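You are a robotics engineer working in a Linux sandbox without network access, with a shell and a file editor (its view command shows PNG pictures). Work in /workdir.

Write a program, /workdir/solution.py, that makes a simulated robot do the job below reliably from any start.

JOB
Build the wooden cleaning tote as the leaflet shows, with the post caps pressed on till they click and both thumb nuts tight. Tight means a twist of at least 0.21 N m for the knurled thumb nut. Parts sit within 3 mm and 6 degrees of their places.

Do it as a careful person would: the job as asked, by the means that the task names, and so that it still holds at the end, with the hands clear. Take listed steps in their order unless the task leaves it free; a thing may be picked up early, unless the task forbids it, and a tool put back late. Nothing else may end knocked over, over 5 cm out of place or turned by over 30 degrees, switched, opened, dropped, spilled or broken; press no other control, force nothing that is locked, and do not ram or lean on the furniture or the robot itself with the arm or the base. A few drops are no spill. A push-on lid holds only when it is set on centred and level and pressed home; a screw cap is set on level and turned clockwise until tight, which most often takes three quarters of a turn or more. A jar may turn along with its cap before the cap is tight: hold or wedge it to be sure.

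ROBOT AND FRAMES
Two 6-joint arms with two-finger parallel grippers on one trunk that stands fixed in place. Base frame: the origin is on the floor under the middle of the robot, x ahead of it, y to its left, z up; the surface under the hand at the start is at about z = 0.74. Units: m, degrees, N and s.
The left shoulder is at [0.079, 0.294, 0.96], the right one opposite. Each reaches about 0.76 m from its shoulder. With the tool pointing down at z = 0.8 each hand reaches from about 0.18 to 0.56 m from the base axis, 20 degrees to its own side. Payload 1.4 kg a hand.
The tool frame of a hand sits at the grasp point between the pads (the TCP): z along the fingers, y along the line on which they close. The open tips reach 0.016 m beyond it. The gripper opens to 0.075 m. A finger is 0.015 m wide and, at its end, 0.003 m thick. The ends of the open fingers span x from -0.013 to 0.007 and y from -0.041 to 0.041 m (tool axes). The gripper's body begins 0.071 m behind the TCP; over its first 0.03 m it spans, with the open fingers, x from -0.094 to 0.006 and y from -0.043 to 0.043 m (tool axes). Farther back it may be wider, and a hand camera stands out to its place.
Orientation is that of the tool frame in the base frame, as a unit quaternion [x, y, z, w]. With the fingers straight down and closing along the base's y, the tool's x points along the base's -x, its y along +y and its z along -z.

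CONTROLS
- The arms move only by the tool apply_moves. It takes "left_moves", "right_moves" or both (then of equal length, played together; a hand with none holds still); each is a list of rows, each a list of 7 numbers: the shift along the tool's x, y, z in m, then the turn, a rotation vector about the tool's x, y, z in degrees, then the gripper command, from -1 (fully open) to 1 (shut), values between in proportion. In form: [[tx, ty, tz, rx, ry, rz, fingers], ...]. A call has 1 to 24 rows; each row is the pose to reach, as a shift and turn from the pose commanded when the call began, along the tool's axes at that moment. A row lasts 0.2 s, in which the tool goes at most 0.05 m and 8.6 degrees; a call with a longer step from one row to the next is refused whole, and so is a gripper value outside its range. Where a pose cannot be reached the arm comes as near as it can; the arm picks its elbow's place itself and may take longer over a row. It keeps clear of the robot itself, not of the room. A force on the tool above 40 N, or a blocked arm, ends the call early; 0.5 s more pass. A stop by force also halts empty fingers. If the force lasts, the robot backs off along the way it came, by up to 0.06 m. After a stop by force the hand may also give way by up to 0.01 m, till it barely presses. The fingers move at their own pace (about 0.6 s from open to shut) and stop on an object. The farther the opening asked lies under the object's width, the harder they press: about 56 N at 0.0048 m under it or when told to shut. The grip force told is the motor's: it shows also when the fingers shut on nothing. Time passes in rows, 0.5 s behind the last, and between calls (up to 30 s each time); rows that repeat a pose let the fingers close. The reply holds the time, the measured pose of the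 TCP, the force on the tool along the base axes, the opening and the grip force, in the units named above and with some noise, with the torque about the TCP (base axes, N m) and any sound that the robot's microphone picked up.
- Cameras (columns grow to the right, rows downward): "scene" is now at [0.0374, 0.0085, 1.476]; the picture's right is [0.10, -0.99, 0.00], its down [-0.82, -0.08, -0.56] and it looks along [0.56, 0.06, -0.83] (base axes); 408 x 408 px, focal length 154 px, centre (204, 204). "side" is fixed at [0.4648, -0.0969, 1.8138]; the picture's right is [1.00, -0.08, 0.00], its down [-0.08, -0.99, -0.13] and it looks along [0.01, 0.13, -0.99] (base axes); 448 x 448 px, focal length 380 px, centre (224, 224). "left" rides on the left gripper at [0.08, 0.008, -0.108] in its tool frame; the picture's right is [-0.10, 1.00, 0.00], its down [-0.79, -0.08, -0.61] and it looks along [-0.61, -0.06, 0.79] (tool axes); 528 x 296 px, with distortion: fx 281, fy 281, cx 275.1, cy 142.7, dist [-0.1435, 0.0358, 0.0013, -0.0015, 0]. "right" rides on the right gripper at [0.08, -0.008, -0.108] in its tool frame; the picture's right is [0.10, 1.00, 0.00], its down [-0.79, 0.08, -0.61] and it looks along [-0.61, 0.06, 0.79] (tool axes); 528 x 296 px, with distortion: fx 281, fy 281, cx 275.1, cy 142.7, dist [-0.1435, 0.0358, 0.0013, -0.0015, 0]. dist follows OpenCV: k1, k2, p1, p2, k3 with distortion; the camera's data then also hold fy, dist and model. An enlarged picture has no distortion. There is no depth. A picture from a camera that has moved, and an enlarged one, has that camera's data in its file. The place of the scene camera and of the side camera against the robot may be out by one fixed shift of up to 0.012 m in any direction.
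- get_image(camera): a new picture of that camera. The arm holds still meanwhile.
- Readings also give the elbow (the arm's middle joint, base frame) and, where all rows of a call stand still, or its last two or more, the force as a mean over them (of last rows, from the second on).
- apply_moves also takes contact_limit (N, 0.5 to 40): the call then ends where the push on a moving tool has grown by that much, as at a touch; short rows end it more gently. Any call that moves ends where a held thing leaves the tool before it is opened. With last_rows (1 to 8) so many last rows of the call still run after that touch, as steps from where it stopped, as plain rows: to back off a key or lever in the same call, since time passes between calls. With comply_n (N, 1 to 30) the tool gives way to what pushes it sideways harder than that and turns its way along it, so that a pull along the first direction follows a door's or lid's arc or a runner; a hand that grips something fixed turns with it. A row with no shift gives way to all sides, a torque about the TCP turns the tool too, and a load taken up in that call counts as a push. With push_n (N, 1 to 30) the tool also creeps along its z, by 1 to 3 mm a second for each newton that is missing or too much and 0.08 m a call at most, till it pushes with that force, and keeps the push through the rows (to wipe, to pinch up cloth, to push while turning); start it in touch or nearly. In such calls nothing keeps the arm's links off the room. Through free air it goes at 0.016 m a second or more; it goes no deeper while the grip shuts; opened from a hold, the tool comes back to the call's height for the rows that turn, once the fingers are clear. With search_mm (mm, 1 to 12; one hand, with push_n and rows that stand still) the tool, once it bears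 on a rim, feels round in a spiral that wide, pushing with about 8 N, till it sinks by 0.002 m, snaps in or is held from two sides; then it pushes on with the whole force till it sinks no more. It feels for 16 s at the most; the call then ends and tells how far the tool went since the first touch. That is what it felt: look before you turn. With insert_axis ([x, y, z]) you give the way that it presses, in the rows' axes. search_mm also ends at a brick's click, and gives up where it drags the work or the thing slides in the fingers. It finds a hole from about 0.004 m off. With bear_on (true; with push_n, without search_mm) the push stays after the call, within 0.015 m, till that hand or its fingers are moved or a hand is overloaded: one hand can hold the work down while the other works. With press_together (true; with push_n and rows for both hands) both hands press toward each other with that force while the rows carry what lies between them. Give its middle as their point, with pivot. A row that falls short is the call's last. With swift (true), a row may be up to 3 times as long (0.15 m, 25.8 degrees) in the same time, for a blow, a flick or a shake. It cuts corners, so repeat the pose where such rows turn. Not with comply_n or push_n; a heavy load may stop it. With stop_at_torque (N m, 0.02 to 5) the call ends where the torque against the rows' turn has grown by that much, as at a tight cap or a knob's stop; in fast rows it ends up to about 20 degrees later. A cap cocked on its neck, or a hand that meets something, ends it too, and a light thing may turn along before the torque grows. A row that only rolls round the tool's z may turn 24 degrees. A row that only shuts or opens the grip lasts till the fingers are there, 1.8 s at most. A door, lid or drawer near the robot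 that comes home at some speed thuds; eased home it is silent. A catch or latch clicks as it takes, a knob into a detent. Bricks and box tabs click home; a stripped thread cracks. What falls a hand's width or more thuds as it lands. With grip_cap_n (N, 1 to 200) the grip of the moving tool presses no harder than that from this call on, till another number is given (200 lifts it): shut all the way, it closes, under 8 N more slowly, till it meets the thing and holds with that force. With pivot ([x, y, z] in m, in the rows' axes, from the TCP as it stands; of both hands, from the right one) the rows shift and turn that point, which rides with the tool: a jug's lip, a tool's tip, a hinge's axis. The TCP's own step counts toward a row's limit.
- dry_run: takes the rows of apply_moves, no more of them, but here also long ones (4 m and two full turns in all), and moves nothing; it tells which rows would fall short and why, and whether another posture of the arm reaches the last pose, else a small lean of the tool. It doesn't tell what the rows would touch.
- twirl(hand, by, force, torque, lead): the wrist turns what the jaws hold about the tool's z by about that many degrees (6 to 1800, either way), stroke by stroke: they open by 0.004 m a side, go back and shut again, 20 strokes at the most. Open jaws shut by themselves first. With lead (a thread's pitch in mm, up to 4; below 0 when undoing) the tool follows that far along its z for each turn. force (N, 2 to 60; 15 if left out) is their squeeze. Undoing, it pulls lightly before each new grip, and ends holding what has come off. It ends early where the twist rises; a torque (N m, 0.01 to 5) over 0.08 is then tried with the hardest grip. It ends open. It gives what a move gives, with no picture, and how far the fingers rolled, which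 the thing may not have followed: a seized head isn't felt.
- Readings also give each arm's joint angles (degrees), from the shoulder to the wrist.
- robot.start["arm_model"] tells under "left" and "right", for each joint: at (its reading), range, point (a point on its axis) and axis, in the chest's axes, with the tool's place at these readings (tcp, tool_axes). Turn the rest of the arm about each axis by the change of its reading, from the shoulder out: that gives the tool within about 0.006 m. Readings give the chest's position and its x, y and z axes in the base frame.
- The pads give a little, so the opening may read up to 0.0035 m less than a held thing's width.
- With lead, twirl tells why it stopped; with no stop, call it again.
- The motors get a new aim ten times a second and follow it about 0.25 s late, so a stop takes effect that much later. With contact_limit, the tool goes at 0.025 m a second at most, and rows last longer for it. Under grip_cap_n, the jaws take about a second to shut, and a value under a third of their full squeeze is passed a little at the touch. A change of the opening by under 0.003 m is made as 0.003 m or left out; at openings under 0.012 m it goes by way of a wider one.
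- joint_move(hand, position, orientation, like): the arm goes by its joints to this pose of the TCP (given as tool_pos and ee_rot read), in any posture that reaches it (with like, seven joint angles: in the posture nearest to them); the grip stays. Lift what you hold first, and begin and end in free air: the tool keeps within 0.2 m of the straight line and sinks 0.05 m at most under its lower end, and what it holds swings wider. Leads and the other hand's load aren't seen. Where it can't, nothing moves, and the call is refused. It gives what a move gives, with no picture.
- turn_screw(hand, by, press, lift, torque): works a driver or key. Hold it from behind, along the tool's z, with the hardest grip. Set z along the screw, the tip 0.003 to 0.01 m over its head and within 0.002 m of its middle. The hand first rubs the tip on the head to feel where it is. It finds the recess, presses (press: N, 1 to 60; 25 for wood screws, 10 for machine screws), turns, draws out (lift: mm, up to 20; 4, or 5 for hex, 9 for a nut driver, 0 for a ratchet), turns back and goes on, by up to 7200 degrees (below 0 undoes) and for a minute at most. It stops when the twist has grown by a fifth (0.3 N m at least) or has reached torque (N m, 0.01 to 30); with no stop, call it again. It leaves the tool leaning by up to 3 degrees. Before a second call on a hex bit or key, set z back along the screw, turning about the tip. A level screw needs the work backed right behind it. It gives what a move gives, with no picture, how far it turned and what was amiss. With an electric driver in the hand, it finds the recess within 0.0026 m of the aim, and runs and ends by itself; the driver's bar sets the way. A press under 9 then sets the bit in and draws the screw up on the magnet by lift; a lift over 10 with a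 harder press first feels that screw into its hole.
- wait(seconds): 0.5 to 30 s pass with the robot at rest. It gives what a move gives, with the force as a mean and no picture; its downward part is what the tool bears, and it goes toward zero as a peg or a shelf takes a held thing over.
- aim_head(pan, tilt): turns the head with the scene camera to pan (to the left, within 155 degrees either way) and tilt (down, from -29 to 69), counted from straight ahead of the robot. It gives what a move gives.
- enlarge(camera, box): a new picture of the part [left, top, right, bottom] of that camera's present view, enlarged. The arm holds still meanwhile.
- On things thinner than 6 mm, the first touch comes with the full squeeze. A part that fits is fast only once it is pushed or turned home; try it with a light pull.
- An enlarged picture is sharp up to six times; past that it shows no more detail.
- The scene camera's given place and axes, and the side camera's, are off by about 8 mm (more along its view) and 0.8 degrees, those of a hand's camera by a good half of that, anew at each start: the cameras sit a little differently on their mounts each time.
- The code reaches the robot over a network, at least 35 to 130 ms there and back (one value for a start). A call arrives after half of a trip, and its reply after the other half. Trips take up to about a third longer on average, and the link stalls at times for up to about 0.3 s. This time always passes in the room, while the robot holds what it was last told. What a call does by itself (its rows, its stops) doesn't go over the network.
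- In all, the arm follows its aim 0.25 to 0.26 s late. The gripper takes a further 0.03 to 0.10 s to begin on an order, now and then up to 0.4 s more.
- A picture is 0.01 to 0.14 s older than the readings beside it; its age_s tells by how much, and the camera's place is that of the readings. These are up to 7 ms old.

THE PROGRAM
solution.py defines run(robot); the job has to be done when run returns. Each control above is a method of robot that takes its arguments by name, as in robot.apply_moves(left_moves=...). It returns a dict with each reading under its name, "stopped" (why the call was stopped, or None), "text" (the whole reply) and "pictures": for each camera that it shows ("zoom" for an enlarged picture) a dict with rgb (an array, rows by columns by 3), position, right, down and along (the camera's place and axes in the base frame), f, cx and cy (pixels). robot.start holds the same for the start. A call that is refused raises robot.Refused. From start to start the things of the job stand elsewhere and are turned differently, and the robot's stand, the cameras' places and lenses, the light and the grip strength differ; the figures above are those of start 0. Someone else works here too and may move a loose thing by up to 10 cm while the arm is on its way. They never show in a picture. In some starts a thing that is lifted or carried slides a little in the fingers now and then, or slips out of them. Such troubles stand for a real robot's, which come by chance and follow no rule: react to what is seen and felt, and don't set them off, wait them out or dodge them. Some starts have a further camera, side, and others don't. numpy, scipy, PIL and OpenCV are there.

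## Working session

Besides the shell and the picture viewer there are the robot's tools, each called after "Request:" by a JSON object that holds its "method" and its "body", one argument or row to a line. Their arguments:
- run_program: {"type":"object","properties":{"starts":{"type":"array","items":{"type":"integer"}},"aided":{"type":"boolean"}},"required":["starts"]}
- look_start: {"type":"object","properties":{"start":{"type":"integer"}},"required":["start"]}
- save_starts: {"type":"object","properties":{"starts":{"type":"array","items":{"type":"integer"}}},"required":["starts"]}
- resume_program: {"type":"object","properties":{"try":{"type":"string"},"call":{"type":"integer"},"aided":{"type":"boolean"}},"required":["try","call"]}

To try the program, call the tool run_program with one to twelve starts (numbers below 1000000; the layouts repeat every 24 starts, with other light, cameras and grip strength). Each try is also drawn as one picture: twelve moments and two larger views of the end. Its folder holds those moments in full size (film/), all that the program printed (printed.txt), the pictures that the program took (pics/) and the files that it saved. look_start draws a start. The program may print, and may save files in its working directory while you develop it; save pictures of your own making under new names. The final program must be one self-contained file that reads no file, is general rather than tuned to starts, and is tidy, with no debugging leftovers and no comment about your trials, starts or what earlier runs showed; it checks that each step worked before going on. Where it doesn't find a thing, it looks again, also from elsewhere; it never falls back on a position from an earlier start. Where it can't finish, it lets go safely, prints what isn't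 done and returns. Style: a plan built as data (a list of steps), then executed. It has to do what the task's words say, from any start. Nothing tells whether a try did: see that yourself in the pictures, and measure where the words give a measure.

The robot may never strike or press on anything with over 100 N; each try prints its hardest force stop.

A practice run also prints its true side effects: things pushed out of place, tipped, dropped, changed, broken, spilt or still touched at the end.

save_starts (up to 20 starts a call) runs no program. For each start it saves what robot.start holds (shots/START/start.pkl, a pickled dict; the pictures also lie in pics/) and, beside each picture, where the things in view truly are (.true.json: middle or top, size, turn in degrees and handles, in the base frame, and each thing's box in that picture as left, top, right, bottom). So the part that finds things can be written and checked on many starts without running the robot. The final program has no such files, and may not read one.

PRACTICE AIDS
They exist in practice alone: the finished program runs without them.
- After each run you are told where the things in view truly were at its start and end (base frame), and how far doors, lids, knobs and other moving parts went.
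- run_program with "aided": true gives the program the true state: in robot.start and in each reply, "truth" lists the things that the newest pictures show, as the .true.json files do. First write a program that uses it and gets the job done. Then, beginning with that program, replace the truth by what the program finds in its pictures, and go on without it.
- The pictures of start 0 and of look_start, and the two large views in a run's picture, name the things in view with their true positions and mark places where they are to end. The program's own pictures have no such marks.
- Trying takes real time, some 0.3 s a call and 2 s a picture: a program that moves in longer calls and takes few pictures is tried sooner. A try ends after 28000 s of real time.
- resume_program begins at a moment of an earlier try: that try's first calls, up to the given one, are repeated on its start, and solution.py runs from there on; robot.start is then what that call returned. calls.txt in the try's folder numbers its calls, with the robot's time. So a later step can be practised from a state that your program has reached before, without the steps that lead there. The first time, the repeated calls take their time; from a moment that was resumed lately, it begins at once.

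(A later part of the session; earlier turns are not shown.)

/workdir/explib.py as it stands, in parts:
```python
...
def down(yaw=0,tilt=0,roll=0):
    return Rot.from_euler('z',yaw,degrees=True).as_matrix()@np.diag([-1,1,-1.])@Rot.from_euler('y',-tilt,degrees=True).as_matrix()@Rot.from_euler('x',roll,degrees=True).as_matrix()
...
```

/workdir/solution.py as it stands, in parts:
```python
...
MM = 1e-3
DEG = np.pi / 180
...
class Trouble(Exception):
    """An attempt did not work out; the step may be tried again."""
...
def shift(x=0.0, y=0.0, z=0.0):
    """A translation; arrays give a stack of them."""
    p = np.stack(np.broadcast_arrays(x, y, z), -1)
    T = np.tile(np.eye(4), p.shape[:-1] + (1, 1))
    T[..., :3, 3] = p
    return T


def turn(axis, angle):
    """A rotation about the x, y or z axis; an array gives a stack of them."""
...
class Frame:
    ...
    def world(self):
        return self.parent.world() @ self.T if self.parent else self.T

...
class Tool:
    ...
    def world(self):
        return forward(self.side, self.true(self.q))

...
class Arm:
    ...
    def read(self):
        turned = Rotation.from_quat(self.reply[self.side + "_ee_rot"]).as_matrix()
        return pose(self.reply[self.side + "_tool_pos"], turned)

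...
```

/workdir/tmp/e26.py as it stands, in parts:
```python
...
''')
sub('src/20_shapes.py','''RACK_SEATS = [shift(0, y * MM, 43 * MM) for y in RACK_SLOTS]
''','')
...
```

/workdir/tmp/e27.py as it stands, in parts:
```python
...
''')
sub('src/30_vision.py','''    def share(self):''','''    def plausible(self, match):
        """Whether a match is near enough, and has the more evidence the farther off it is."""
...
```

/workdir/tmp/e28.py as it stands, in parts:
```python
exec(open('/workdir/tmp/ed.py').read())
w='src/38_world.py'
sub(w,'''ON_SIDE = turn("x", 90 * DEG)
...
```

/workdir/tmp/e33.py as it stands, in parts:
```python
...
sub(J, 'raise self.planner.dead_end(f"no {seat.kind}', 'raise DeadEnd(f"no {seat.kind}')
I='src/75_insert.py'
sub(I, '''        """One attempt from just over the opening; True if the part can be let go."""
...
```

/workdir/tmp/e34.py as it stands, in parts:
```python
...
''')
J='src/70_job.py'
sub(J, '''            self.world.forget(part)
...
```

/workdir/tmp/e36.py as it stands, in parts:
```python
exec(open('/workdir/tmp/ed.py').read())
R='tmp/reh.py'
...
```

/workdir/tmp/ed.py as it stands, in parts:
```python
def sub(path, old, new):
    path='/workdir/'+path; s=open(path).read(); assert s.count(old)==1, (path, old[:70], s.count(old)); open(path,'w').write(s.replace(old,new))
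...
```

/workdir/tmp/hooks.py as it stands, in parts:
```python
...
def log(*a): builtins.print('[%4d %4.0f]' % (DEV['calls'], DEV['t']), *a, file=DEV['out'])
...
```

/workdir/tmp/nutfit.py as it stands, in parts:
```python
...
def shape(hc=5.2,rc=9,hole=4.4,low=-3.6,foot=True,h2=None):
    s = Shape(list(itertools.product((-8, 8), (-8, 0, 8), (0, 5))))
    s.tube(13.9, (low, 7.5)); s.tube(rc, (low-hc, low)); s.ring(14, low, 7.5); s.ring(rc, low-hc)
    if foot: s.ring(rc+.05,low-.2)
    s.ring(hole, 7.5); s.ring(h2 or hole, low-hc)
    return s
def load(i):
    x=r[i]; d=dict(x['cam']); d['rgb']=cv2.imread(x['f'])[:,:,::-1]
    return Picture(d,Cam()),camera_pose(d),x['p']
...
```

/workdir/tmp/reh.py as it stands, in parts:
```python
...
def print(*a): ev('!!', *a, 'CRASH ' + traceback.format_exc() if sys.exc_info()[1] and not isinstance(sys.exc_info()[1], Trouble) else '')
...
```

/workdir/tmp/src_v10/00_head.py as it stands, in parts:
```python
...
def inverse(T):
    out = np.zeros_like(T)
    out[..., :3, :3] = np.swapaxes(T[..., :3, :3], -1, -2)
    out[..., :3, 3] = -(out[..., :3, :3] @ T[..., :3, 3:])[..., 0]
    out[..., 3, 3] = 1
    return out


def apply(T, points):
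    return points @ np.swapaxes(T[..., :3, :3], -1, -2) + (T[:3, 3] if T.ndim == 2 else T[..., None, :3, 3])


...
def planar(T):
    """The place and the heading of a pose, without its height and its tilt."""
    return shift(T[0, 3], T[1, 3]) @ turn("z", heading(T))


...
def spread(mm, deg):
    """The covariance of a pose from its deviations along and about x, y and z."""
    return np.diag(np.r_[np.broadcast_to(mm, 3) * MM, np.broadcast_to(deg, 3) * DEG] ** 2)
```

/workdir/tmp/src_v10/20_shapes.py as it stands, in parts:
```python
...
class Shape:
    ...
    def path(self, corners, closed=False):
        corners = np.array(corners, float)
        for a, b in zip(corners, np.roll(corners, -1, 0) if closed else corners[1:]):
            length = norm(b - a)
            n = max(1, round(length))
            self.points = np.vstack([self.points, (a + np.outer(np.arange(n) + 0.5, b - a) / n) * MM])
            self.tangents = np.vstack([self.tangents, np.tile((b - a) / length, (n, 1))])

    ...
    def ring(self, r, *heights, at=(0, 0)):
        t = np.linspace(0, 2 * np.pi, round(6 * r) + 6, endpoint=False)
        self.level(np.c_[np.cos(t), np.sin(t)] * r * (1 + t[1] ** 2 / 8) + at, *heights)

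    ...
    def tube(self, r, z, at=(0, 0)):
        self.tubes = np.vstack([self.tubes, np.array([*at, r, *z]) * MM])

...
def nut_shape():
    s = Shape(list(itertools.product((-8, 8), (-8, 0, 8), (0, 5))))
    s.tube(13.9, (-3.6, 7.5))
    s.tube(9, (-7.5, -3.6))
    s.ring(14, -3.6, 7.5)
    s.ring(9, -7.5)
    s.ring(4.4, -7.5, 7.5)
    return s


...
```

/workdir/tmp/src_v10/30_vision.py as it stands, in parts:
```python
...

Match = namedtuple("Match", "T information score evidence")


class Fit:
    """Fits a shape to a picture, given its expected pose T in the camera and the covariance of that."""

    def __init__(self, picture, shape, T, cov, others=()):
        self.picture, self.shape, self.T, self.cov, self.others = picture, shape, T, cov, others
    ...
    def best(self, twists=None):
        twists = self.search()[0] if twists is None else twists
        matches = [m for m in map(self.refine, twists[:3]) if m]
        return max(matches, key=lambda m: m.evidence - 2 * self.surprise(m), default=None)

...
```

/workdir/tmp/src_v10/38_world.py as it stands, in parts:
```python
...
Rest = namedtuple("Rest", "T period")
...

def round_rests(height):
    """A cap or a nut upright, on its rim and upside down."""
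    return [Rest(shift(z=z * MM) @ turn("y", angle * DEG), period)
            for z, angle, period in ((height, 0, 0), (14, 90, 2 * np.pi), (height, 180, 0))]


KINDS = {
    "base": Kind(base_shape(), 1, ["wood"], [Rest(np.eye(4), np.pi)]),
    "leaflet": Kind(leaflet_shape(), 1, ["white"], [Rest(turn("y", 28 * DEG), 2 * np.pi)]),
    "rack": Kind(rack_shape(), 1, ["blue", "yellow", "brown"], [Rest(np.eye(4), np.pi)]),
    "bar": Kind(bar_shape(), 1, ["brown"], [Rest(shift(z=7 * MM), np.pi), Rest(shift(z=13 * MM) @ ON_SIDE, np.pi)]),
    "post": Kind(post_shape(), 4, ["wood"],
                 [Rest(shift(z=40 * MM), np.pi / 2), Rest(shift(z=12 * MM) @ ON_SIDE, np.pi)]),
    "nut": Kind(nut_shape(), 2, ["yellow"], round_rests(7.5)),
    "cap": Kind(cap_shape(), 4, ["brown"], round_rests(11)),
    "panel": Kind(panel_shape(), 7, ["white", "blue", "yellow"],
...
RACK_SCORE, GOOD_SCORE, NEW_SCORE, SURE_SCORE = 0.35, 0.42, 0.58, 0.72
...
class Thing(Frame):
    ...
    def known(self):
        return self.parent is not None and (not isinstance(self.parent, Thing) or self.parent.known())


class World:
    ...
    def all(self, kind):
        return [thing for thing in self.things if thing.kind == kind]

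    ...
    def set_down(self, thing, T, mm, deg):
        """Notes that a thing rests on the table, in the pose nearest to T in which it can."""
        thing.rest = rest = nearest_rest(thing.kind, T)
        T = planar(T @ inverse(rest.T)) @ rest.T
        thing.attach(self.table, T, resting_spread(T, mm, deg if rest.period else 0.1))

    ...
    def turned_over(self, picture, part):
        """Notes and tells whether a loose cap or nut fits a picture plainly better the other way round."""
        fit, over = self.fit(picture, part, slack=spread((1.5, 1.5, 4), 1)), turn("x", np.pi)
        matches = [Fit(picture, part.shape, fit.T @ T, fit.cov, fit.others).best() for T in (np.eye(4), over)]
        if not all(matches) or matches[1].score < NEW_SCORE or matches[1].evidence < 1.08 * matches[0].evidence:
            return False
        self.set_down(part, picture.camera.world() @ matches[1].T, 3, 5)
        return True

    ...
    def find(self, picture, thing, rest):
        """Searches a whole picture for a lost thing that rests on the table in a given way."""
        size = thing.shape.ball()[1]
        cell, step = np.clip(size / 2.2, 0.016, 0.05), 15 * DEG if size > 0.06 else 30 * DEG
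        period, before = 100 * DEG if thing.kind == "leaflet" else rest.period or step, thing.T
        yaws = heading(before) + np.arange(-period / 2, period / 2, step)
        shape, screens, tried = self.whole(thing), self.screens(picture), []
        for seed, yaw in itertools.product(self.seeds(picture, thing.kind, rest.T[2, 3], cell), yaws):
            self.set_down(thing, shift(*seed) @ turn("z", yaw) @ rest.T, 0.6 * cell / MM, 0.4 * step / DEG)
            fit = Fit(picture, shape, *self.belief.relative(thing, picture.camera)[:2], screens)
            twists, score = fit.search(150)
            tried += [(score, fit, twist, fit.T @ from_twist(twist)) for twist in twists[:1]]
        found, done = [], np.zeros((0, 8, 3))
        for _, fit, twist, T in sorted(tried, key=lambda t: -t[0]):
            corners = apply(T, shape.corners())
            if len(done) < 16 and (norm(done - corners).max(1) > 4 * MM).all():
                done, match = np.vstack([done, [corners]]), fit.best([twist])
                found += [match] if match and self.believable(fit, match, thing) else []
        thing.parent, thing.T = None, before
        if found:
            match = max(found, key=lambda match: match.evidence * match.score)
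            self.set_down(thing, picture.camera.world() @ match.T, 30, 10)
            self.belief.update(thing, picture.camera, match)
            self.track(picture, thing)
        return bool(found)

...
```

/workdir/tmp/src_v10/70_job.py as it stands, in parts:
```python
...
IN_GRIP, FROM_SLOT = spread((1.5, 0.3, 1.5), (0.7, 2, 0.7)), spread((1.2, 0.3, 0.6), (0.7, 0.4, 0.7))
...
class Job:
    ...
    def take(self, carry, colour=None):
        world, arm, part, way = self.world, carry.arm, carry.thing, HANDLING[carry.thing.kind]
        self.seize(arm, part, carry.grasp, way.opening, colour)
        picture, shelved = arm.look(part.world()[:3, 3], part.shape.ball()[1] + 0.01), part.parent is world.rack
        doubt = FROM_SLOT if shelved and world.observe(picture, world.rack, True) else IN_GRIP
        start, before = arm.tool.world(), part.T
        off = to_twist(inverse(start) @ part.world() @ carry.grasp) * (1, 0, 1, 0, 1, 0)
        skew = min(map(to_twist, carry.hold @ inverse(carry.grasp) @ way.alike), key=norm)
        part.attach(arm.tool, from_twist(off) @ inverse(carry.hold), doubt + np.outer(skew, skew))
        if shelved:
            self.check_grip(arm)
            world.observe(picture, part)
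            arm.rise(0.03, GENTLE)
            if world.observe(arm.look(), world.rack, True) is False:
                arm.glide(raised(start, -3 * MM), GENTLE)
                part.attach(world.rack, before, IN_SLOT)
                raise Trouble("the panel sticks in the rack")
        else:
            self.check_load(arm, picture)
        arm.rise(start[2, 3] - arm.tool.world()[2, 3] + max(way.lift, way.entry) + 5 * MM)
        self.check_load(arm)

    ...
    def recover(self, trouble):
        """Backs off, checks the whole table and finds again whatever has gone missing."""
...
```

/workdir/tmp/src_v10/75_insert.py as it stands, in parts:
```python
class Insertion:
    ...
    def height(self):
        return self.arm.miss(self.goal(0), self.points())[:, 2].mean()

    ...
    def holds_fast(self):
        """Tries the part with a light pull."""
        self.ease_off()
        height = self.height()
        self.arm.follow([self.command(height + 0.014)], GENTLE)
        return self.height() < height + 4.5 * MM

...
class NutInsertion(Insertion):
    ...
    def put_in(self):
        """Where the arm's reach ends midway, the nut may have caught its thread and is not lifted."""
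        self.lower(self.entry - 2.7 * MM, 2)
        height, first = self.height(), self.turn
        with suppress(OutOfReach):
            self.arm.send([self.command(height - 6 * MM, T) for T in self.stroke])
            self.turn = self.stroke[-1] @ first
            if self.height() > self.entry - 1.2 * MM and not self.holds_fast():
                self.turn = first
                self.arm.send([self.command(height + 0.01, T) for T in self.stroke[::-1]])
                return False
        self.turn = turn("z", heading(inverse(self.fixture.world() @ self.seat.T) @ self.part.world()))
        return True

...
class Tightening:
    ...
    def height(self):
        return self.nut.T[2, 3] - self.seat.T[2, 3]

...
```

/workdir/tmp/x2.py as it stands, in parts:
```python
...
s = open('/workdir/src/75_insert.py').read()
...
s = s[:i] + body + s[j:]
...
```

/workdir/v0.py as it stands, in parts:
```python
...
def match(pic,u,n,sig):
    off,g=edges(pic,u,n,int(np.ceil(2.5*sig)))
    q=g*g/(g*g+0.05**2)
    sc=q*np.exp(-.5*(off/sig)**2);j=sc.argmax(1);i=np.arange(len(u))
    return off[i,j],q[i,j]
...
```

```bash
cd /workdir && python3 - <<'E'
exec(open('/workdir/tmp/ed.py').read())
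sub('src/20_shapes.py','''    s.tube(9, (-7.5, -3.6))
    s.ring(14, -3.6, 7.5)
    s.ring(9, -7.5)
    s.ring(4.4, -7.5, 7.5)''','''    s.tube(9, (-8.8, -3.6))
    s.ring(14, -3.6, 7.5)
    s.ring(9, -8.8)
    s.ring(4.4, -8.8, 7.5)''')
sub('src/38_world.py','''def round_rests(height):
    """A cap or a nut upright, on its rim and upside down."""
    return [Rest(shift(z=z * MM) @ turn("y", angle * DEG), period)
            for z, angle, period in ((height, 0, 0), (14, 90, 2 * np.pi), (height, 180, 0))]''','''def round_rests(foot, top):
    """A cap or a nut upright, on its rim and upside down."""
    return [Rest(shift(z=z * MM) @ turn("y", angle * DEG), period)
            for z, angle, period in ((foot, 0, 0), (14, 90, 2 * np.pi), (top, 180, 0))]''')
sub('src/38_world.py','round_rests(7.5)','round_rests(8.8, 7.5)')
sub('src/38_world.py','round_rests(11)','round_rests(11, 11)')
sub('src/70_job.py','''        doubt = FROM_SLOT if shelved''','''        if part.kind == "nut" and world.turned_over(picture, part):
            raise Trouble("the nut has been gripped the wrong way round")
        doubt = FROM_SLOT if shelved''')
sub('src/75_insert.py','''        """Where the arm's reach ends midway, the nut may have caught its thread and is not lifted."""''',
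'''        """A nut that may have caught its thread is not lifted, for the tote would come along."""''')
sub('src/75_insert.py','self.height() > self.entry - 1.2 * MM and not self.holds_fast()','self.height() > self.entry + 1.7 * MM and not self.holds_fast()')
E
ls tmp/*.py | tr '\n' ' '; echo; grep -l "DEV\['plan'\]" tmp/*.py; sed -n '/dev hooks/,$p' runs/029_start14/solution.py | sed -n '/^def run(robot)/,$p' | tail -n +9; tail -1 runs/029_start*/out.txt; cat build.sh
```

```text
tmp/b1.py tmp/b2.py tmp/b3.py tmp/b4.py tmp/b5.py tmp/bd.py tmp/bd2.py tmp/c1.py tmp/capv.py tmp/crop.py tmp/e1.py tmp/e10.py tmp/e11.py tmp/e12.py tmp/e13.py tmp/e14.py tmp/e2.py tmp/e26.py tmp/e27.py tmp/e28.py tmp/e3.py tmp/e33.py tmp/e34.py tmp/e35.py tmp/e36.py tmp/e4.py tmp/e5.py tmp/e6.py tmp/e7.py tmp/e8.py tmp/e9.py tmp/ed.py tmp/ends.py tmp/f1.py tmp/f2.py tmp/f3.py tmp/f4.py tmp/f5.py tmp/f6.py tmp/flip.py tmp/g1.py tmp/g2.py tmp/g3.py tmp/g5.py tmp/g6.py tmp/hooks.py tmp/k1.py tmp/k2.py tmp/mk.py tmp/mkw.py tmp/nutcls.py tmp/nutfit.py tmp/nutset.py tmp/nutview.py tmp/nv2.py tmp/off.py tmp/p1.py tmp/p2.py tmp/p3.py tmp/p4.py tmp/pv.py tmp/r1.py tmp/r2.py tmp/r3.py tmp/r4.py tmp/r5.py tmp/r6.py tmp/r7.py tmp/r87.py tmp/reh.py tmp/rr.py tmp/s1.py tmp/s2.py tmp/s3.py tmp/solution_031.py tmp/solution_033.py tmp/solution_037.py tmp/st.py tmp/stand1.py tmp/stand2.py tmp/stand3.py tmp/stand4.py tmp/stitch.py tmp/sv.py tmp/sv2.py tmp/sv3.py tmp/t1.py tmp/t2.py tmp/t3.py tmp/t4.py tmp/t5.py tmp/t6.py tmp/t7.py tmp/x1.py tmp/x2.py tmp/x_body.py tmp/x_stand.py 
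tmp/e4.py
tmp/e5.py
tmp/flip.py
tmp/hooks.py
tmp/x_stand.py
    rests = [rest.T for rest in KINDS[kind].rests]
    for before, after in zip(rests, rests[1:]):
        for yaw, tilt in ((0, 45), (180, -36)):
            grasp = pose(rot=before[:3, :3].T) @ pointing(np.zeros(3), yaw * DEG, tilt * DEG) @ shift(-MM, 0, -10 * MM)
            yield raised(grasp, rim * MM), inverse(rests[0]) @ raised(after, 1.2 * MM) @ turn("y", -9 * DEG)
def overturn(job, kind, k, goal):
    normal, part = HANDLING[kind], job.world.all(kind)[k]
    for _ in range(3):
        job.empty_hand()
        n = [r is part.rest for r in KINDS[kind].rests].index(True)
        if n >= goal: break
        H = [Handling(28, 50, 45, 7, 7, 24, False, [], 2, list(back_rolls(kind, .5 if kind == 'nut' else -2))[2 * m:2 * m + 2]) for m in (0, 1)]
        def going_on(thing, spot, later):
            if n: return 0
            HANDLING[kind] = H[1]; rest = KINDS[kind].rests[1]
            c = min(job.planner.picks(arm, thing, where=job.world.table.world() @ planar(spot @ inverse(rest.T)) @ rest.T)[0].min() for arm in job.arms)
            HANDLING[kind] = H[0]; return min(c, 40) - 17
        HANDLING[kind] = H[n]; job.planner.going_on = going_on
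        try: carry, spot = job.planner.ferry(part)
        finally: HANDLING[kind] = normal; del job.planner.going_on
        if spot is None: log('cannot overturn'); return
        job.take(carry); job.put_down(carry.arm, spot)
    log('OVERTURNED', kind, part.world()[:3, 3] * 1e3, part.T[2, 2]); part.parent = None
    job.recover()
def stand_up(job, kind, k):
    part = job.world.all(kind)[k]; job.empty_hand()
    if not part.known(): raise Trouble('lost')
    for _ in range(4):
        job.move_aside(part)
        if part.rest is KINDS[kind].rests[0]:
            arm = min(job.arms, key=lambda a: a.parked); job.inspect(arm, part); log('UPRIGHT', kind); return
def soft(fn):
    def f(job, *a):
        attempt(job, Step(fn.__name__, fn, a), 5)
    return f
DEV['plan'] = PLAN[:3] + [Step('x', soft(f), a) for kind, k, g in (('nut', 0, 2), ('nut', 1, 2), ('cap', 0, 2), ('cap', 1, 1)) for f, a in ((overturn, (kind, k, g)), (stand_up, (kind, k)))]
#!/bin/bash
# usage: build.sh [extra dev files...]
cd /workdir; cat src/*.py "$@" > solution.py; python3 -m py_compile solution.py && echo built $(wc -l < solution.py)tail: option used in invalid context -- 1
```

```bash
cd /workdir && cat tmp/flip.py | head -12; for f in runs/029_start*/out.txt; do tail -n1 $f; done; cat > tmp/nutrim.py <<'E'
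import sys; sys.path.insert(0,'/workdir/tmp')
import subprocess
from nutfit import *
new=shape(hc=5.2,foot=False)
for i in [1,50,68,925,930,926,933,938,48,56,59,64,89,90,902]:
    pic,C,p=load(i); best=[]
    for yaw in range(0,360,20):
      for tilt in ((90,) if i in(1,50,68,925,930) else (90,100,80)):
        T=inverse(C)@shift(*apply(C,p))@turn('z',yaw*DEG)@turn('y',tilt*DEG)
        m=Fit(pic,new,T,spread(2.5,(8,4,.1))).best()
        if m: best.append(m)
    m=max(best,key=lambda m:m.evidence)
    ms=[Fit(pic,new,m.T@U,spread((1.6,1.6,4),1.2)).best() for U in(np.eye(4),turn('x',np.pi))]
    print(i,'collar to camera' if (m.T[:3,2]@m.T[:3,3])>0 else 'flat to camera',round(ms[0].score,2),round(ms[1].score,2),round(ms[1].evidence/ms[0].evidence,2),flush=True)
E
timeout 200 python3 tmp/nutrim.py
```

```text
def back_rolls(kind, rim):
    rests = [rest.T for rest in KINDS[kind].rests]
    for before, after in zip(rests, rests[1:]):
        for yaw, tilt in ((0, 45), (180, -36)):
            grasp = pose(rot=before[:3, :3].T) @ pointing(np.zeros(3), yaw * DEG, tilt * DEG) @ shift(-MM, 0, -10 * MM)
            yield raised(grasp, rim * MM), inverse(rests[0]) @ raised(after, 1.2 * MM) @ turn("y", -9 * DEG)
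def overturn(job, kind, k, goal):
    normal, part = HANDLING[kind], job.world.all(kind)[k]
    for _ in range(3):
        job.empty_hand()
        n = [r is part.rest for r in KINDS[kind].rests].index(True)
[ 447  736] END real 660 cpu 112
[ 380  572] END real 554 cpu 93
[ 455  721] END real 677 cpu 124
[ 437  713] END real 674 cpu 113
1 flat to camera 0.82 0.6 0.82
50 flat to camera 0.81 0.58 0.77
68 collar to camera 0.72 0.63 0.71
925 collar to camera 0.7 0.6 0.66
930 collar to camera 0.75 0.61 0.61
926 collar to camera 0.75 0.6 0.56
933 collar to camera 0.77 0.62 0.57
938 collar to camera 0.78 0.61 0.54
48 collar to camera 0.66 0.5 0.51
56 collar to camera 0.67 0.51 0.52
59 collar to camera 0.69 0.53 0.56
64 collar to camera 0.71 0.53 0.52
89 collar to camera 0.72 0.51 0.46
90 collar to camera 0.68 0.48 0.44
902 collar to camera 0.65 0.48 0.49
```

```bash
cd /workdir && python3 - <<'E'
s=open('tmp/flip.py').read()
s=s.replace("    job.recover()\n","    job.recover(Trouble(''))\n    log('FOUND AS', part.known() and part.T[2, 2])\n    if part.known(): job.world.set_down(part, planar(part.world()) @ KINDS[kind].rests[0].T, 3, 3)\n")
s=s.replace("(('nut', 0, 2), ('nut', 1, 2), ('cap', 0, 2), ('cap', 1, 1))","(('nut', 0, 2), ('nut', 1, 2))")
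open('tmp/flip2.py','w').write(s)
E
./build.sh tmp/hooks.py tmp/flip2.py
```

```text
built 2845
```

Request:
{"method": "run_program", "body": {
  "starts": [308,207,14,5]
}}

```text
start 308: the program ran to its end; ended at 499 s after 331 calls; force stops 0; side effects: none; picture: runs/038_start308/film.png
truly, at the start (base frame, m): tote base middle [0.442, 0.118, 0.834], turned -164.0 degrees; grooved post middle [0.263, -0.426, 0.78], turned -44.0 degrees; grooved post middle [0.456, -0.238, 0.78], turned 51.0 degrees; grooved post middle [0.234, -0.204, 0.78], turned 45.0 degrees; grooved post middle [0.462, -0.395, 0.78], turned 137.0 degrees; tote panel middle [0.366, 0.3, 0.783], turned -63.0 degrees; tote panel middle [0.427, 0.331, 0.783], turned -63.0 degrees; tote panel middle [0.457, 0.346, 0.783], turned -63.0 degrees; tote panel middle [0.549, 0.392, 0.783], turned -63.0 degrees; tote panel middle [0.397, 0.315, 0.783], turned -63.0 degrees; tote panel middle [0.518, 0.376, 0.783], turned -63.0 degrees; tote panel middle [0.488, 0.361, 0.783], turned -63.0 degrees; handle bar middle [0.367, -0.099, 0.747], turned 34.0 degrees; post cap middle [0.213, -0.059, 0.751], turned 2.0 degrees; post cap middle [0.47, -0.08, 0.751], turned 175.0 degrees; post cap middle [0.307, -0.352, 0.751], turned 6.0 degrees
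truly, at the end (base frame, m): tote base middle [0.442, 0.118, 0.834], turned -164.0 degrees; grooved post middle [0.263, -0.426, 0.78], turned -44.0 degrees; grooved post middle [0.456, -0.238, 0.78], turned 51.0 degrees; grooved post middle [0.234, -0.204, 0.78], turned 45.0 degrees; grooved post middle [0.462, -0.395, 0.78], turned 137.0 degrees; tote panel middle [0.369, 0.3, 0.783], turned -63.0 degrees; tote panel middle [0.427, 0.33, 0.783], turned -63.0 degrees; tote panel middle [0.458, 0.346, 0.783], turned -63.0 degrees; tote panel middle [0.549, 0.392, 0.783], turned -63.0 degrees; tote panel middle [0.397, 0.315, 0.783], turned -63.0 degrees; tote panel middle [0.518, 0.376, 0.783], turned -63.0 degrees; tote panel middle [0.488, 0.361, 0.783], turned -63.0 degrees; handle bar middle [0.367, -0.099, 0.747], turned 34.0 degrees; post cap middle [0.213, -0.059, 0.751], turned 2.0 degrees; post cap middle [0.47, -0.08, 0.751], turned 175.0 degrees; post cap middle [0.365, -0.457, 0.751], turned -53.0 degrees

start 207: the program ran to its end; ended at 436 s after 278 calls; force stops 0; side effects: none; picture: runs/038_start207/film.png
truly, at the start (base frame, m): tote base middle [0.479, 0.062, 0.834], turned -157.0 degrees; grooved post middle [0.464, -0.316, 0.78], turned -54.0 degrees; grooved post middle [0.466, -0.091, 0.78], turned -89.0 degrees; grooved post middle [0.298, -0.272, 0.78], turned 93.0 degrees; grooved post middle [0.37, -0.121, 0.78], turned 16.0 degrees; tote panel middle [0.216, 0.309, 0.783], turned -108.0 degrees; tote panel middle [0.281, 0.288, 0.783], turned -108.0 degrees; tote panel middle [0.313, 0.277, 0.783], turned -108.0 degrees; tote panel middle [0.411, 0.246, 0.783], turned -108.0 degrees; tote panel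 middle [0.249, 0.298, 0.783], turned -108.0 degrees; tote panel middle [0.378, 0.256, 0.783], turned -108.0 degrees; tote panel middle [0.346, 0.267, 0.783], turned -108.0 degrees; handle bar middle [0.267, 0.047, 0.747], turned 1.0 degrees; post cap middle [0.411, -0.216, 0.751], turned -99.0 degrees; post cap middle [0.503, -0.379, 0.751], turned -143.0 degrees; post cap middle [0.209, -0.202, 0.751], turned -124.0 degrees
truly, at the end (base frame, m): tote base middle [0.479, 0.062, 0.834], turned -157.0 degrees; grooved post middle [0.464, -0.316, 0.78], turned -54.0 degrees; grooved post middle [0.466, -0.091, 0.78], turned -89.0 degrees; grooved post middle [0.298, -0.272, 0.78], turned 93.0 degrees; grooved post middle [0.37, -0.121, 0.78], turned 16.0 degrees; tote panel middle [0.216, 0.309, 0.783], turned -108.0 degrees; tote panel middle [0.281, 0.288, 0.783], turned -108.0 degrees; tote panel middle [0.313, 0.277, 0.783], turned -108.0 degrees; tote panel middle [0.411, 0.246, 0.783], turned -108.0 degrees; tote panel middle [0.249, 0.298, 0.783], turned -108.0 degrees; tote panel middle [0.378, 0.256, 0.783], turned -108.0 degrees; tote panel middle [0.346, 0.267, 0.783], turned -108.0 degrees; handle bar middle [0.266, 0.045, 0.747], turned 0.0 degrees; post cap middle [0.41, -0.217, 0.751], turned -99.0 degrees; post cap middle [0.503, -0.379, 0.751], turned -143.0 degrees; post cap middle [0.209, -0.202, 0.751], turned -124.0 degrees

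start 14: the program ran to its end; ended at 579 s after 334 calls; force stops 0; side effects: none; picture: runs/038_start14/film.png
truly, at the start (base frame, m): tote base middle [0.485, 0.099, 0.834], turned -93.0 degrees; grooved post middle [0.418, -0.233, 0.78], turned -162.0 degrees; grooved post middle [0.408, -0.083, 0.78], turned 146.0 degrees; grooved post middle [0.419, -0.144, 0.78], turned -102.0 degrees; grooved post middle [0.493, -0.23, 0.78], turned -80.0 degrees; tote panel middle [0.388, 0.337, 0.783], turned -75.0 degrees; tote panel middle [0.454, 0.355, 0.783], turned -75.0 degrees; tote panel middle [0.487, 0.363, 0.783], turned -75.0 degrees; tote panel middle [0.585, 0.39, 0.783], turned -75.0 degrees; tote panel middle [0.421, 0.346, 0.783], turned -75.0 degrees; tote panel middle [0.552, 0.381, 0.783], turned -75.0 degrees; tote panel middle [0.52, 0.372, 0.783], turned -75.0 degrees; handle bar middle [0.289, 0.025, 0.747], turned 140.0 degrees; post cap middle [0.545, -0.127, 0.751], turned -96.0 degrees; post cap middle [0.486, -0.071, 0.751], turned 68.0 degrees; post cap middle [0.257, -0.093, 0.751], turned 4.0 degrees
truly, at the end (base frame, m): tote base middle [0.485, 0.099, 0.834], turned -93.0 degrees; grooved post middle [0.418, -0.233, 0.78], turned -162.0 degrees; grooved post middle [0.409, -0.082, 0.78], turned 145.0 degrees; grooved post middle [0.419, -0.144, 0.78], turned -102.0 degrees; grooved post middle [0.493, -0.23, 0.78], turned -80.0 degrees; tote panel middle [0.388, 0.337, 0.783], turned -75.0 degrees; tote panel middle [0.454, 0.355, 0.783], turned -75.0 degrees; tote panel middle [0.487, 0.363, 0.783], turned -75.0 degrees; tote panel middle [0.585, 0.39, 0.783], turned -75.0 degrees; tote panel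 middle [0.421, 0.346, 0.783], turned -75.0 degrees; tote panel middle [0.552, 0.381, 0.783], turned -75.0 degrees; tote panel middle [0.52, 0.372, 0.783], turned -75.0 degrees; handle bar middle [0.294, 0.014, 0.747], turned 158.0 degrees; post cap middle [0.545, -0.127, 0.751], turned -96.0 degrees; post cap middle [0.486, -0.071, 0.751], turned 68.0 degrees; post cap middle [0.257, -0.093, 0.751], turned 4.0 degrees

start 5: the program ran to its end; ended at 349 s after 213 calls; force stops 0; side effects: none; picture: runs/038_start5/film.png
truly, at the start (base frame, m): tote base middle [0.426, 0.154, 0.834], turned -89.0 degrees; grooved post middle [0.375, -0.326, 0.78], turned -78.0 degrees; grooved post middle [0.376, -0.096, 0.78], turned 69.0 degrees; grooved post middle [0.487, -0.244, 0.78], turned -103.0 degrees; grooved post middle [0.226, 0.013, 0.78], turned 45.0 degrees; tote panel middle [0.285, 0.366, 0.783], turned -92.0 degrees; tote panel middle [0.353, 0.363, 0.783], turned -92.0 degrees; tote panel middle [0.387, 0.362, 0.783], turned -92.0 degrees; tote panel middle [0.489, 0.357, 0.783], turned -92.0 degrees; tote panel middle [0.319, 0.365, 0.783], turned -92.0 degrees; tote panel middle [0.455, 0.359, 0.783], turned -92.0 degrees; tote panel middle [0.421, 0.36, 0.783], turned -92.0 degrees; handle bar middle [0.252, 0.146, 0.747], turned -1.0 degrees; post cap middle [0.495, -0.368, 0.751], turned -49.0 degrees; post cap middle [0.378, -0.425, 0.751], turned -33.0 degrees; post cap middle [0.472, -0.056, 0.751], turned 149.0 degrees
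truly, at the end (base frame, m): tote base middle [0.426, 0.154, 0.834], turned -89.0 degrees; grooved post middle [0.425, -0.324, 0.752], turned -88.0 degrees; grooved post middle [0.376, -0.097, 0.78], turned 69.0 degrees; grooved post middle [0.487, -0.244, 0.78], turned -103.0 degrees; grooved post middle [0.226, 0.013, 0.78], turned 45.0 degrees; tote panel middle [0.285, 0.366, 0.783], turned -92.0 degrees; tote panel middle [0.353, 0.363, 0.783], turned -92.0 degrees; tote panel middle [0.387, 0.362, 0.783], turned -92.0 degrees; tote panel middle [0.489, 0.357, 0.783], turned -92.0 degrees; tote panel middle [0.319, 0.365, 0.783], turned -92.0 degrees; tote panel middle [0.455, 0.359, 0.783], turned -92.0 degrees; tote panel middle [0.421, 0.36, 0.783], turned -92.0 degrees; handle bar middle [0.252, 0.146, 0.747], turned -1.0 degrees; post cap middle [0.495, -0.368, 0.751], turned -49.0 degrees; post cap middle [0.378, -0.425, 0.751], turned -33.0 degrees; post cap middle [0.472, -0.056, 0.751], turned 149.0 degrees
```

```bash
cd /workdir; for f in runs/038_*/out.txt; do echo == $f; grep -E "OVER|PRINT|FOUND|UPRIGHT|cannot|CRASH|END" $f | cut -c1-130; done
```

```text
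== runs/038_start14/out.txt
[  50  107]   OVER nut up 1 False ['s0.82 e299', 's0.53 e180']
[  55  113]   OVER nut up 1 False ['s0.73 e173', 's0.35 e36']
[  69  135]   OVER nut up -0 False ['s0.75 e315', 's0.72 e238']
[  78  144]   OVER nut up -0 True ['s0.65 e249', 's0.66 e303']
[  78  144] PRINT overturn: the nut has been gripped the wrong way round 
[  93  165]   OVER nut up 0 True ['s0.68 e270', 's0.82 e414']
[  93  165] PRINT overturn: the nut lies the other way round 
[  97  174]   OVER nut up -0 False ['s0.82 e367', 's0.76 e377']
[ 102  180]   OVER nut up -0 True ['s0.89 e260', 's0.73 e309']
[ 102  180] PRINT overturn: the nut has been gripped the wrong way round 
[ 118  203]   OVER nut up 0 True ['s0.70 e282', 's0.85 e439']
[ 118  203] PRINT overturn: the nut lies the other way round 
[ 122  212]   OVER nut up -0 False ['s0.77 e326', 's0.73 e350']
[ 126  218]   OVER nut up -0 True ['s0.89 e273', 's0.75 e339']
[ 126  218] PRINT overturn: the nut has been gripped the wrong way round 
[ 131  237] PRINT stand_up: something has been moved 
[ 162  295] PRINT stand_up: there is no way to get at a nut 
[ 177  316]   OVER nut up 1 True ['s0.67 e228', 's0.70 e341']
[ 177  316] PRINT stand_up: the nut lies the other way round 
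[ 180  322]   OVER nut up -1 False ['s0.76 e335', 's0.65 e230']
[ 184  328]   OVER nut up -1 False ['s0.66 e305', 's0.52 e152']
[ 197  347]   OVER nut up 0 False ['s0.80 e292', 's0.55 e205']
[ 203  354]   OVER nut up 0 False ['s0.76 e291', 's0.44 e136']
[ 215  370]   OVER nut up 1 False ['s0.81 e295', 's0.53 e161']
[ 215  370] UPRIGHT nut
[ 220  387] PRINT overturn: something has been moved 
[ 235  409]   OVER nut up 1 False ['s0.77 e310', 's0.47 e124']
[ 242  417]   OVER nut up 1 False ['s0.81 e357', 's0.49 e145']
[ 257  441]   OVER nut up 0 True ['s0.72 e291', 's0.71 e332']
[ 257  441] PRINT overturn: the nut lies the other way round 
[ 263  459]   OVER nut up -0 True ['s0.58 e230', 's0.86 e325']
[ 263  459] PRINT overturn: the nut lies the other way round 
[ 269  477]   OVER nut up -0 False ['s0.70 e321', 's0.60 e239']
[ 274  483]   OVER nut up -0 False ['s0.91 e358', 's0.73 e309']
[ 283  496] OVERTURNED nut [ 330.4 -259.7  747.5] -0.9999996436866937
[ 293  504] FOUND AS 0.9999999427986467
[ 296  513]   OVER nut up 1 True ['s0.74 e272', 's0.77 e404']
[ 296  513] PRINT stand_up: the nut lies the other way round 
[ 299  520]   OVER nut up -1 False ['s0.73 e323', 's0.61 e207']
[ 303  525]   OVER nut up -1 False ['s0.73 e368', 's0.56 e187']
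[ 318  558]   OVER nut up 0 False ['s0.83 e321', 's0.56 e219']
[ 323  564]   OVER nut up 0 False ['s0.69 e234', 's0.43 e120']
[ 334  578]   OVER nut up 1 False ['s0.82 e231', 's0.50 e138']
[ 334  578] UPRIGHT nut
[ 334  578] PRINT The tote is built. 
[ 334  578] END real 602 cpu 115
== runs/038_start207/out.txt
[  49   99]   OVER nut up 1 False ['s0.84 e246', 's0.51 e148']
[  55  106]   OVER nut up 1 False ['s0.76 e190', 's0.42 e90']
[  68  126]   OVER nut up -0 False ['s0.84 e378', 's0.74 e359']
[  73  133]   OVER nut up -0 False ['s0.94 e374', 's0.75 e326']
[  83  147] OVERTURNED nut [ 351.7 -361.5  747.7] -0.9999994549991905
[  93  156] FOUND AS 0.9999997609496194
[  96  167] PRINT stand_up: something has been moved 
[ 109  186]   OVER nut up 1 True ['s0.74 e268', 's0.81 e439']
[ 109  186] PRINT stand_up: the nut lies the other way round 
[ 112  195]   OVER nut up -1 False ['s0.79 e369', 's0.67 e247']
[ 116  200]   OVER nut up -1 False ['s0.74 e379', 's0.61 e218']
[ 129  221]   OVER nut up 0 False ['s0.80 e292', 's0.56 e214']
[ 135  228]   OVER nut up 0 False ['s0.72 e234', 's0.40 e100']
[ 147  242]   OVER nut up 1 False ['s0.85 e247', 's0.51 e151']
[ 147  242] UPRIGHT nut
[ 152  255]   OVER nut up 1 False ['s0.82 e232', 's0.48 e126']
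[ 159  263] PRINT overturn: something holds the hand back 
[ 174  284]   OVER nut up 1 False ['s0.85 e322', 's0.55 e209']
[ 179  290]   OVER nut up 1 False ['s0.80 e275', 's0.36 e44']
[ 193  312]   OVER nut up -0 False ['s0.81 e356', 's0.77 e377']
[ 198  318]   OVER nut up 0 False ['s0.85 e332', 's0.72 e332']
[ 208  333] OVERTURNED nut [ 390.9 -284.4  747.9] -0.9999994962778078
[ 218  342] FOUND AS 0.9999996697617719
[ 222  354]   OVER nut up 1 True ['s0.73 e271', 's0.78 e422']
[ 222  354] PRINT stand_up: the nut lies the other way round 
[ 225  362]   OVER nut up -1 False ['s0.79 e357', 's0.65 e224']
[ 229  367]   OVER nut up -1 False ['s0.76 e407', 's0.50 e148']
[ 243  390]   OVER nut up -0 False ['s0.81 e296', 's0.56 e207']
[ 247  395]   OVER nut up -0 False ['s0.76 e274', 's0.42 e114']
[ 248  398] PRINT stand_up: the arm was stopped in row 7 (right hand): the held thing left the tool; the commanded pose is now the
[ 262  416]   OVER nut up -0 False ['s0.84 e439', 's0.72 e294']
[ 267  422]   OVER nut up -0 False ['s0.87 e409', 's0.61 e281']
[ 278  436]   OVER nut up 1 False ['s0.85 e371', 's0.53 e170']
[ 278  436] UPRIGHT nut
[ 278  436] PRINT The tote is built. 
[ 278  436] END real 464 cpu 95
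== runs/038_start308/out.txt
[  48   99]   OVER nut up 1 False ['s0.83 e307', 's0.56 e211']
[  58  109]   OVER nut up 1 False ['s0.79 e281', 's0.38 e62']
[  70  127]   OVER nut up -0 True ['s0.63 e258', 's0.65 e280']
[  70  127] PRINT overturn: the nut lies the other way round 
[  74  136]   OVER nut up -0 True ['s0.72 e295', 's0.82 e332']
[  74  136] PRINT overturn: the nut lies the other way round 
[  78  145]   OVER nut up -0 False ['s0.80 e348', 's0.74 e358']
[  85  154] PRINT overturn: something holds the hand back 
[  98  168]   OVER nut up -0 False ['s0.64 e282', 's0.58 e225']
[ 104  176] PRINT overturn: something holds the hand back 
[ 118  194]   OVER nut up -0 False ['s0.80 e401', 's0.74 e251']
[ 124  201]   OVER nut up -0 False ['s0.81 e460', 's0.66 e205']
[ 127  207] PRINT overturn: the arm was stopped in row 6 (right hand): the held thing left the tool; the commanded pose is now the
[ 128  211] PRINT stand_up: the nut is not in the fingers 
[ 142  230]   OVER cap up 1 False ['s0.77 e323', 's0.58 e147']
[ 165  259]   OVER nut up -0 False ['s0.79 e258', 's0.53 e169']
[ 171  266]   OVER nut up -0 False ['s0.75 e265', 's0.41 e104']
[ 183  281]   OVER nut up 1 False ['s0.85 e312', 's0.49 e134']
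[ 183  281] UPRIGHT nut
[ 186  288]   OVER nut up 1 False ['s0.84 e318', 's0.57 e223']
[ 194  296]   OVER nut up 1 False ['s0.80 e286', 's0.39 e68']
[ 207  316]   OVER nut up -0 False ['s0.81 e359', 's0.74 e354']
[ 215  326] PRINT overturn: something holds the hand back 
[ 230  348]   OVER nut up 0 False ['s0.79 e342', 's0.72 e341']
[ 237  357] PRINT overturn: something holds the hand back 
[ 252  380]   OVER nut up 0 False ['s0.82 e423', 's0.75 e261']
[ 260  388]   OVER nut up 0 False ['s0.79 e442', 's0.59 e176']
[ 265  405] PRINT overturn: something holds the hand back 
[ 287  438]   OVER nut up 0 False ['s0.84 e373', 's0.74 e353']
[ 296  448]   OVER nut up 0 True ['s0.63 e251', 's0.70 e285']
[ 296  448] PRINT overturn: the nut has been gripped the wrong way round 
[ 311  470]   OVER nut up 0 True ['s0.51 e168', 's0.77 e266']
[ 311  470] PRINT overturn: the nut lies the other way round 
[ 314  473]   OVER nut up -0 False ['s0.77 e274', 's0.52 e177']
[ 318  479]   OVER nut up -0 False ['s0.73 e261', 's0.36 e52']
[ 331  498]   OVER nut up 1 False ['s0.86 e323', 's0.51 e148']
[ 331  498] UPRIGHT nut
[ 331  498] PRINT The tote is built. 
[ 331  498] END real 515 cpu 101
== runs/038_start5/out.txt
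[  50  105]   OVER nut up 1 False ['s0.81 e222', 's0.51 e148']
[  55  111]   OVER nut up 1 False ['s0.73 e192', 's0.37 e53']
[  68  131]   OVER nut up -0 True ['s0.76 e304', 's0.72 e341']
[  68  131] PRINT overturn: the nut lies the other way round 
[  71  143] PRINT overturn: something holds the hand back 
[  84  161]   OVER nut up -0 True ['s0.51 e176', 's0.70 e315']
[  84  161] PRINT overturn: the nut lies the other way round 
[  88  170]   OVER nut up -0 True ['s0.76 e297', 's0.71 e329']
[  88  170] PRINT overturn: the nut lies the other way round 
[  91  176]   OVER nut up -0 True ['s0.57 e212', 's0.82 e296']
[  91  176] PRINT overturn: the nut lies the other way round 
[  94  178]   OVER nut up 0 False ['s0.83 e308', 's0.56 e215']
[  98  183]   OVER nut up 0 False ['s0.80 e224', 's0.39 e69']
[ 110  199]   OVER nut up 1 False ['s0.84 e312', 's0.55 e201']
[ 110  199] UPRIGHT nut
[ 113  205]   OVER nut up 1 False ['s0.83 e304', 's0.52 e169']
[ 121  214]   OVER nut up 1 False ['s0.72 e186', 's0.39 e68']
[ 133  233]   OVER nut up 0 True ['s0.77 e329', 's0.75 e355']
[ 133  233] PRINT overturn: the nut lies the other way round 
[ 137  243]   OVER nut up 0 True ['s0.69 e276', 's0.82 e418']
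[ 137  243] PRINT overturn: the nut lies the other way round 
[ 141  252]   OVER nut up 0 False ['s0.75 e314', 's0.72 e336']
[ 147  258]   OVER nut up 0 False ['s0.91 e470', 's0.67 e276']
[ 157  272] OVERTURNED nut [ 310.4 -360.5  745.4] -0.9999987271545078
[ 167  279] FOUND AS 0.999999795490643
[ 170  288]   OVER nut up 1 True ['s0.72 e252', 's0.74 e375']
[ 170  288] PRINT stand_up: the nut lies the other way round 
[ 174  298]   OVER nut up -1 False ['s0.74 e326', 's0.64 e217']
[ 180  306]   OVER nut up -1 False ['s0.74 e376', 's0.43 e95']
[ 194  327]   OVER nut up 0 False ['s0.79 e288', 's0.54 e199']
[ 201  335]   OVER nut up -0 False ['s0.72 e237', 's0.40 e98']
[ 213  349]   OVER nut up 1 False ['s0.84 e306', 's0.54 e189']
[ 213  349] UPRIGHT nut
[ 213  349] PRINT The tote is built. 
[ 213  349] END real 375 cpu 77
```

```bash
cd /workdir && python3 - <<'E'
exec(open('/workdir/tmp/ed.py').read())
sub('src/38_world.py','''        if not all(matches) or matches[1].score < NEW_SCORE or matches[1].evidence < 1.08 * matches[0].evidence:
            return False''','''        if not all(matches) or matches[1].score < NEW_SCORE or merit(matches[1]) < 1.3 * merit(matches[0]):
            return False''')
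sub('src/38_world.py','key=lambda match: match.evidence * match.score)','key=merit)')
sub('src/30_vision.py','''Match = namedtuple("Match", "T information score evidence")
''','''Match = namedtuple("Match", "T information score evidence")


def merit(match):
    """A measure by which matches of different outlines can be compared."""
    return match.evidence * match.score
''')
E
./build.sh && awk 'length>120' solution.py | wc -l && diff tmp/solution_037.py solution.py; cp solution.py tmp/solution_039.py; python3 -c "import solution"
```

```text
built 2681
0
372c372
<     s.tube(9, (-7.5, -3.6))
---
>     s.tube(9, (-8.8, -3.6))
374,375c374,375
<     s.ring(9, -7.5)
<     s.ring(4.4, -7.5, 7.5)
---
>     s.ring(9, -8.8)
>     s.ring(4.4, -8.8, 7.5)
567a568,572
> def merit(match):
>     """A measure by which matches of different outlines can be compared."""
>     return match.evidence * match.score
> 
> 
799c804
< def round_rests(height):
---
> def round_rests(foot, top):
802c807
<             for z, angle, period in ((height, 0, 0), (14, 90, 2 * np.pi), (height, 180, 0))]
---
>             for z, angle, period in ((foot, 0, 0), (14, 90, 2 * np.pi), (top, 180, 0))]
812,813c817,818
<     "nut": Kind(nut_shape(), 2, ["yellow"], round_rests(7.5)),
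<     "cap": Kind(cap_shape(), 4, ["brown"], round_rests(11)),
---
>     "nut": Kind(nut_shape(), 2, ["yellow"], round_rests(8.8, 7.5)),
>     "cap": Kind(cap_shape(), 4, ["brown"], round_rests(11, 11)),
972c977
<         if not all(matches) or matches[1].score < NEW_SCORE or matches[1].evidence < 1.08 * matches[0].evidence:
---
>         if not all(matches) or matches[1].score < NEW_SCORE or merit(matches[1]) < 1.3 * merit(matches[0]):
1030c1035
<             match = max(found, key=lambda match: match.evidence * match.score)
---
>             match = max(found, key=merit)
2044a2050,2051
>         if part.kind == "nut" and world.turned_over(picture, part):
>             raise Trouble("the nut has been gripped the wrong way round")
2493c2500
<         """Where the arm's reach ends midway, the nut may have caught its thread and is not lifted."""
---
>         """A nut that may have caught its thread is not lifted, for the tote would come along."""
2499c2506
<             if self.height() > self.entry - 1.2 * MM and not self.holds_fast():
---
>             if self.height() > self.entry + 1.7 * MM and not self.holds_fast():
```

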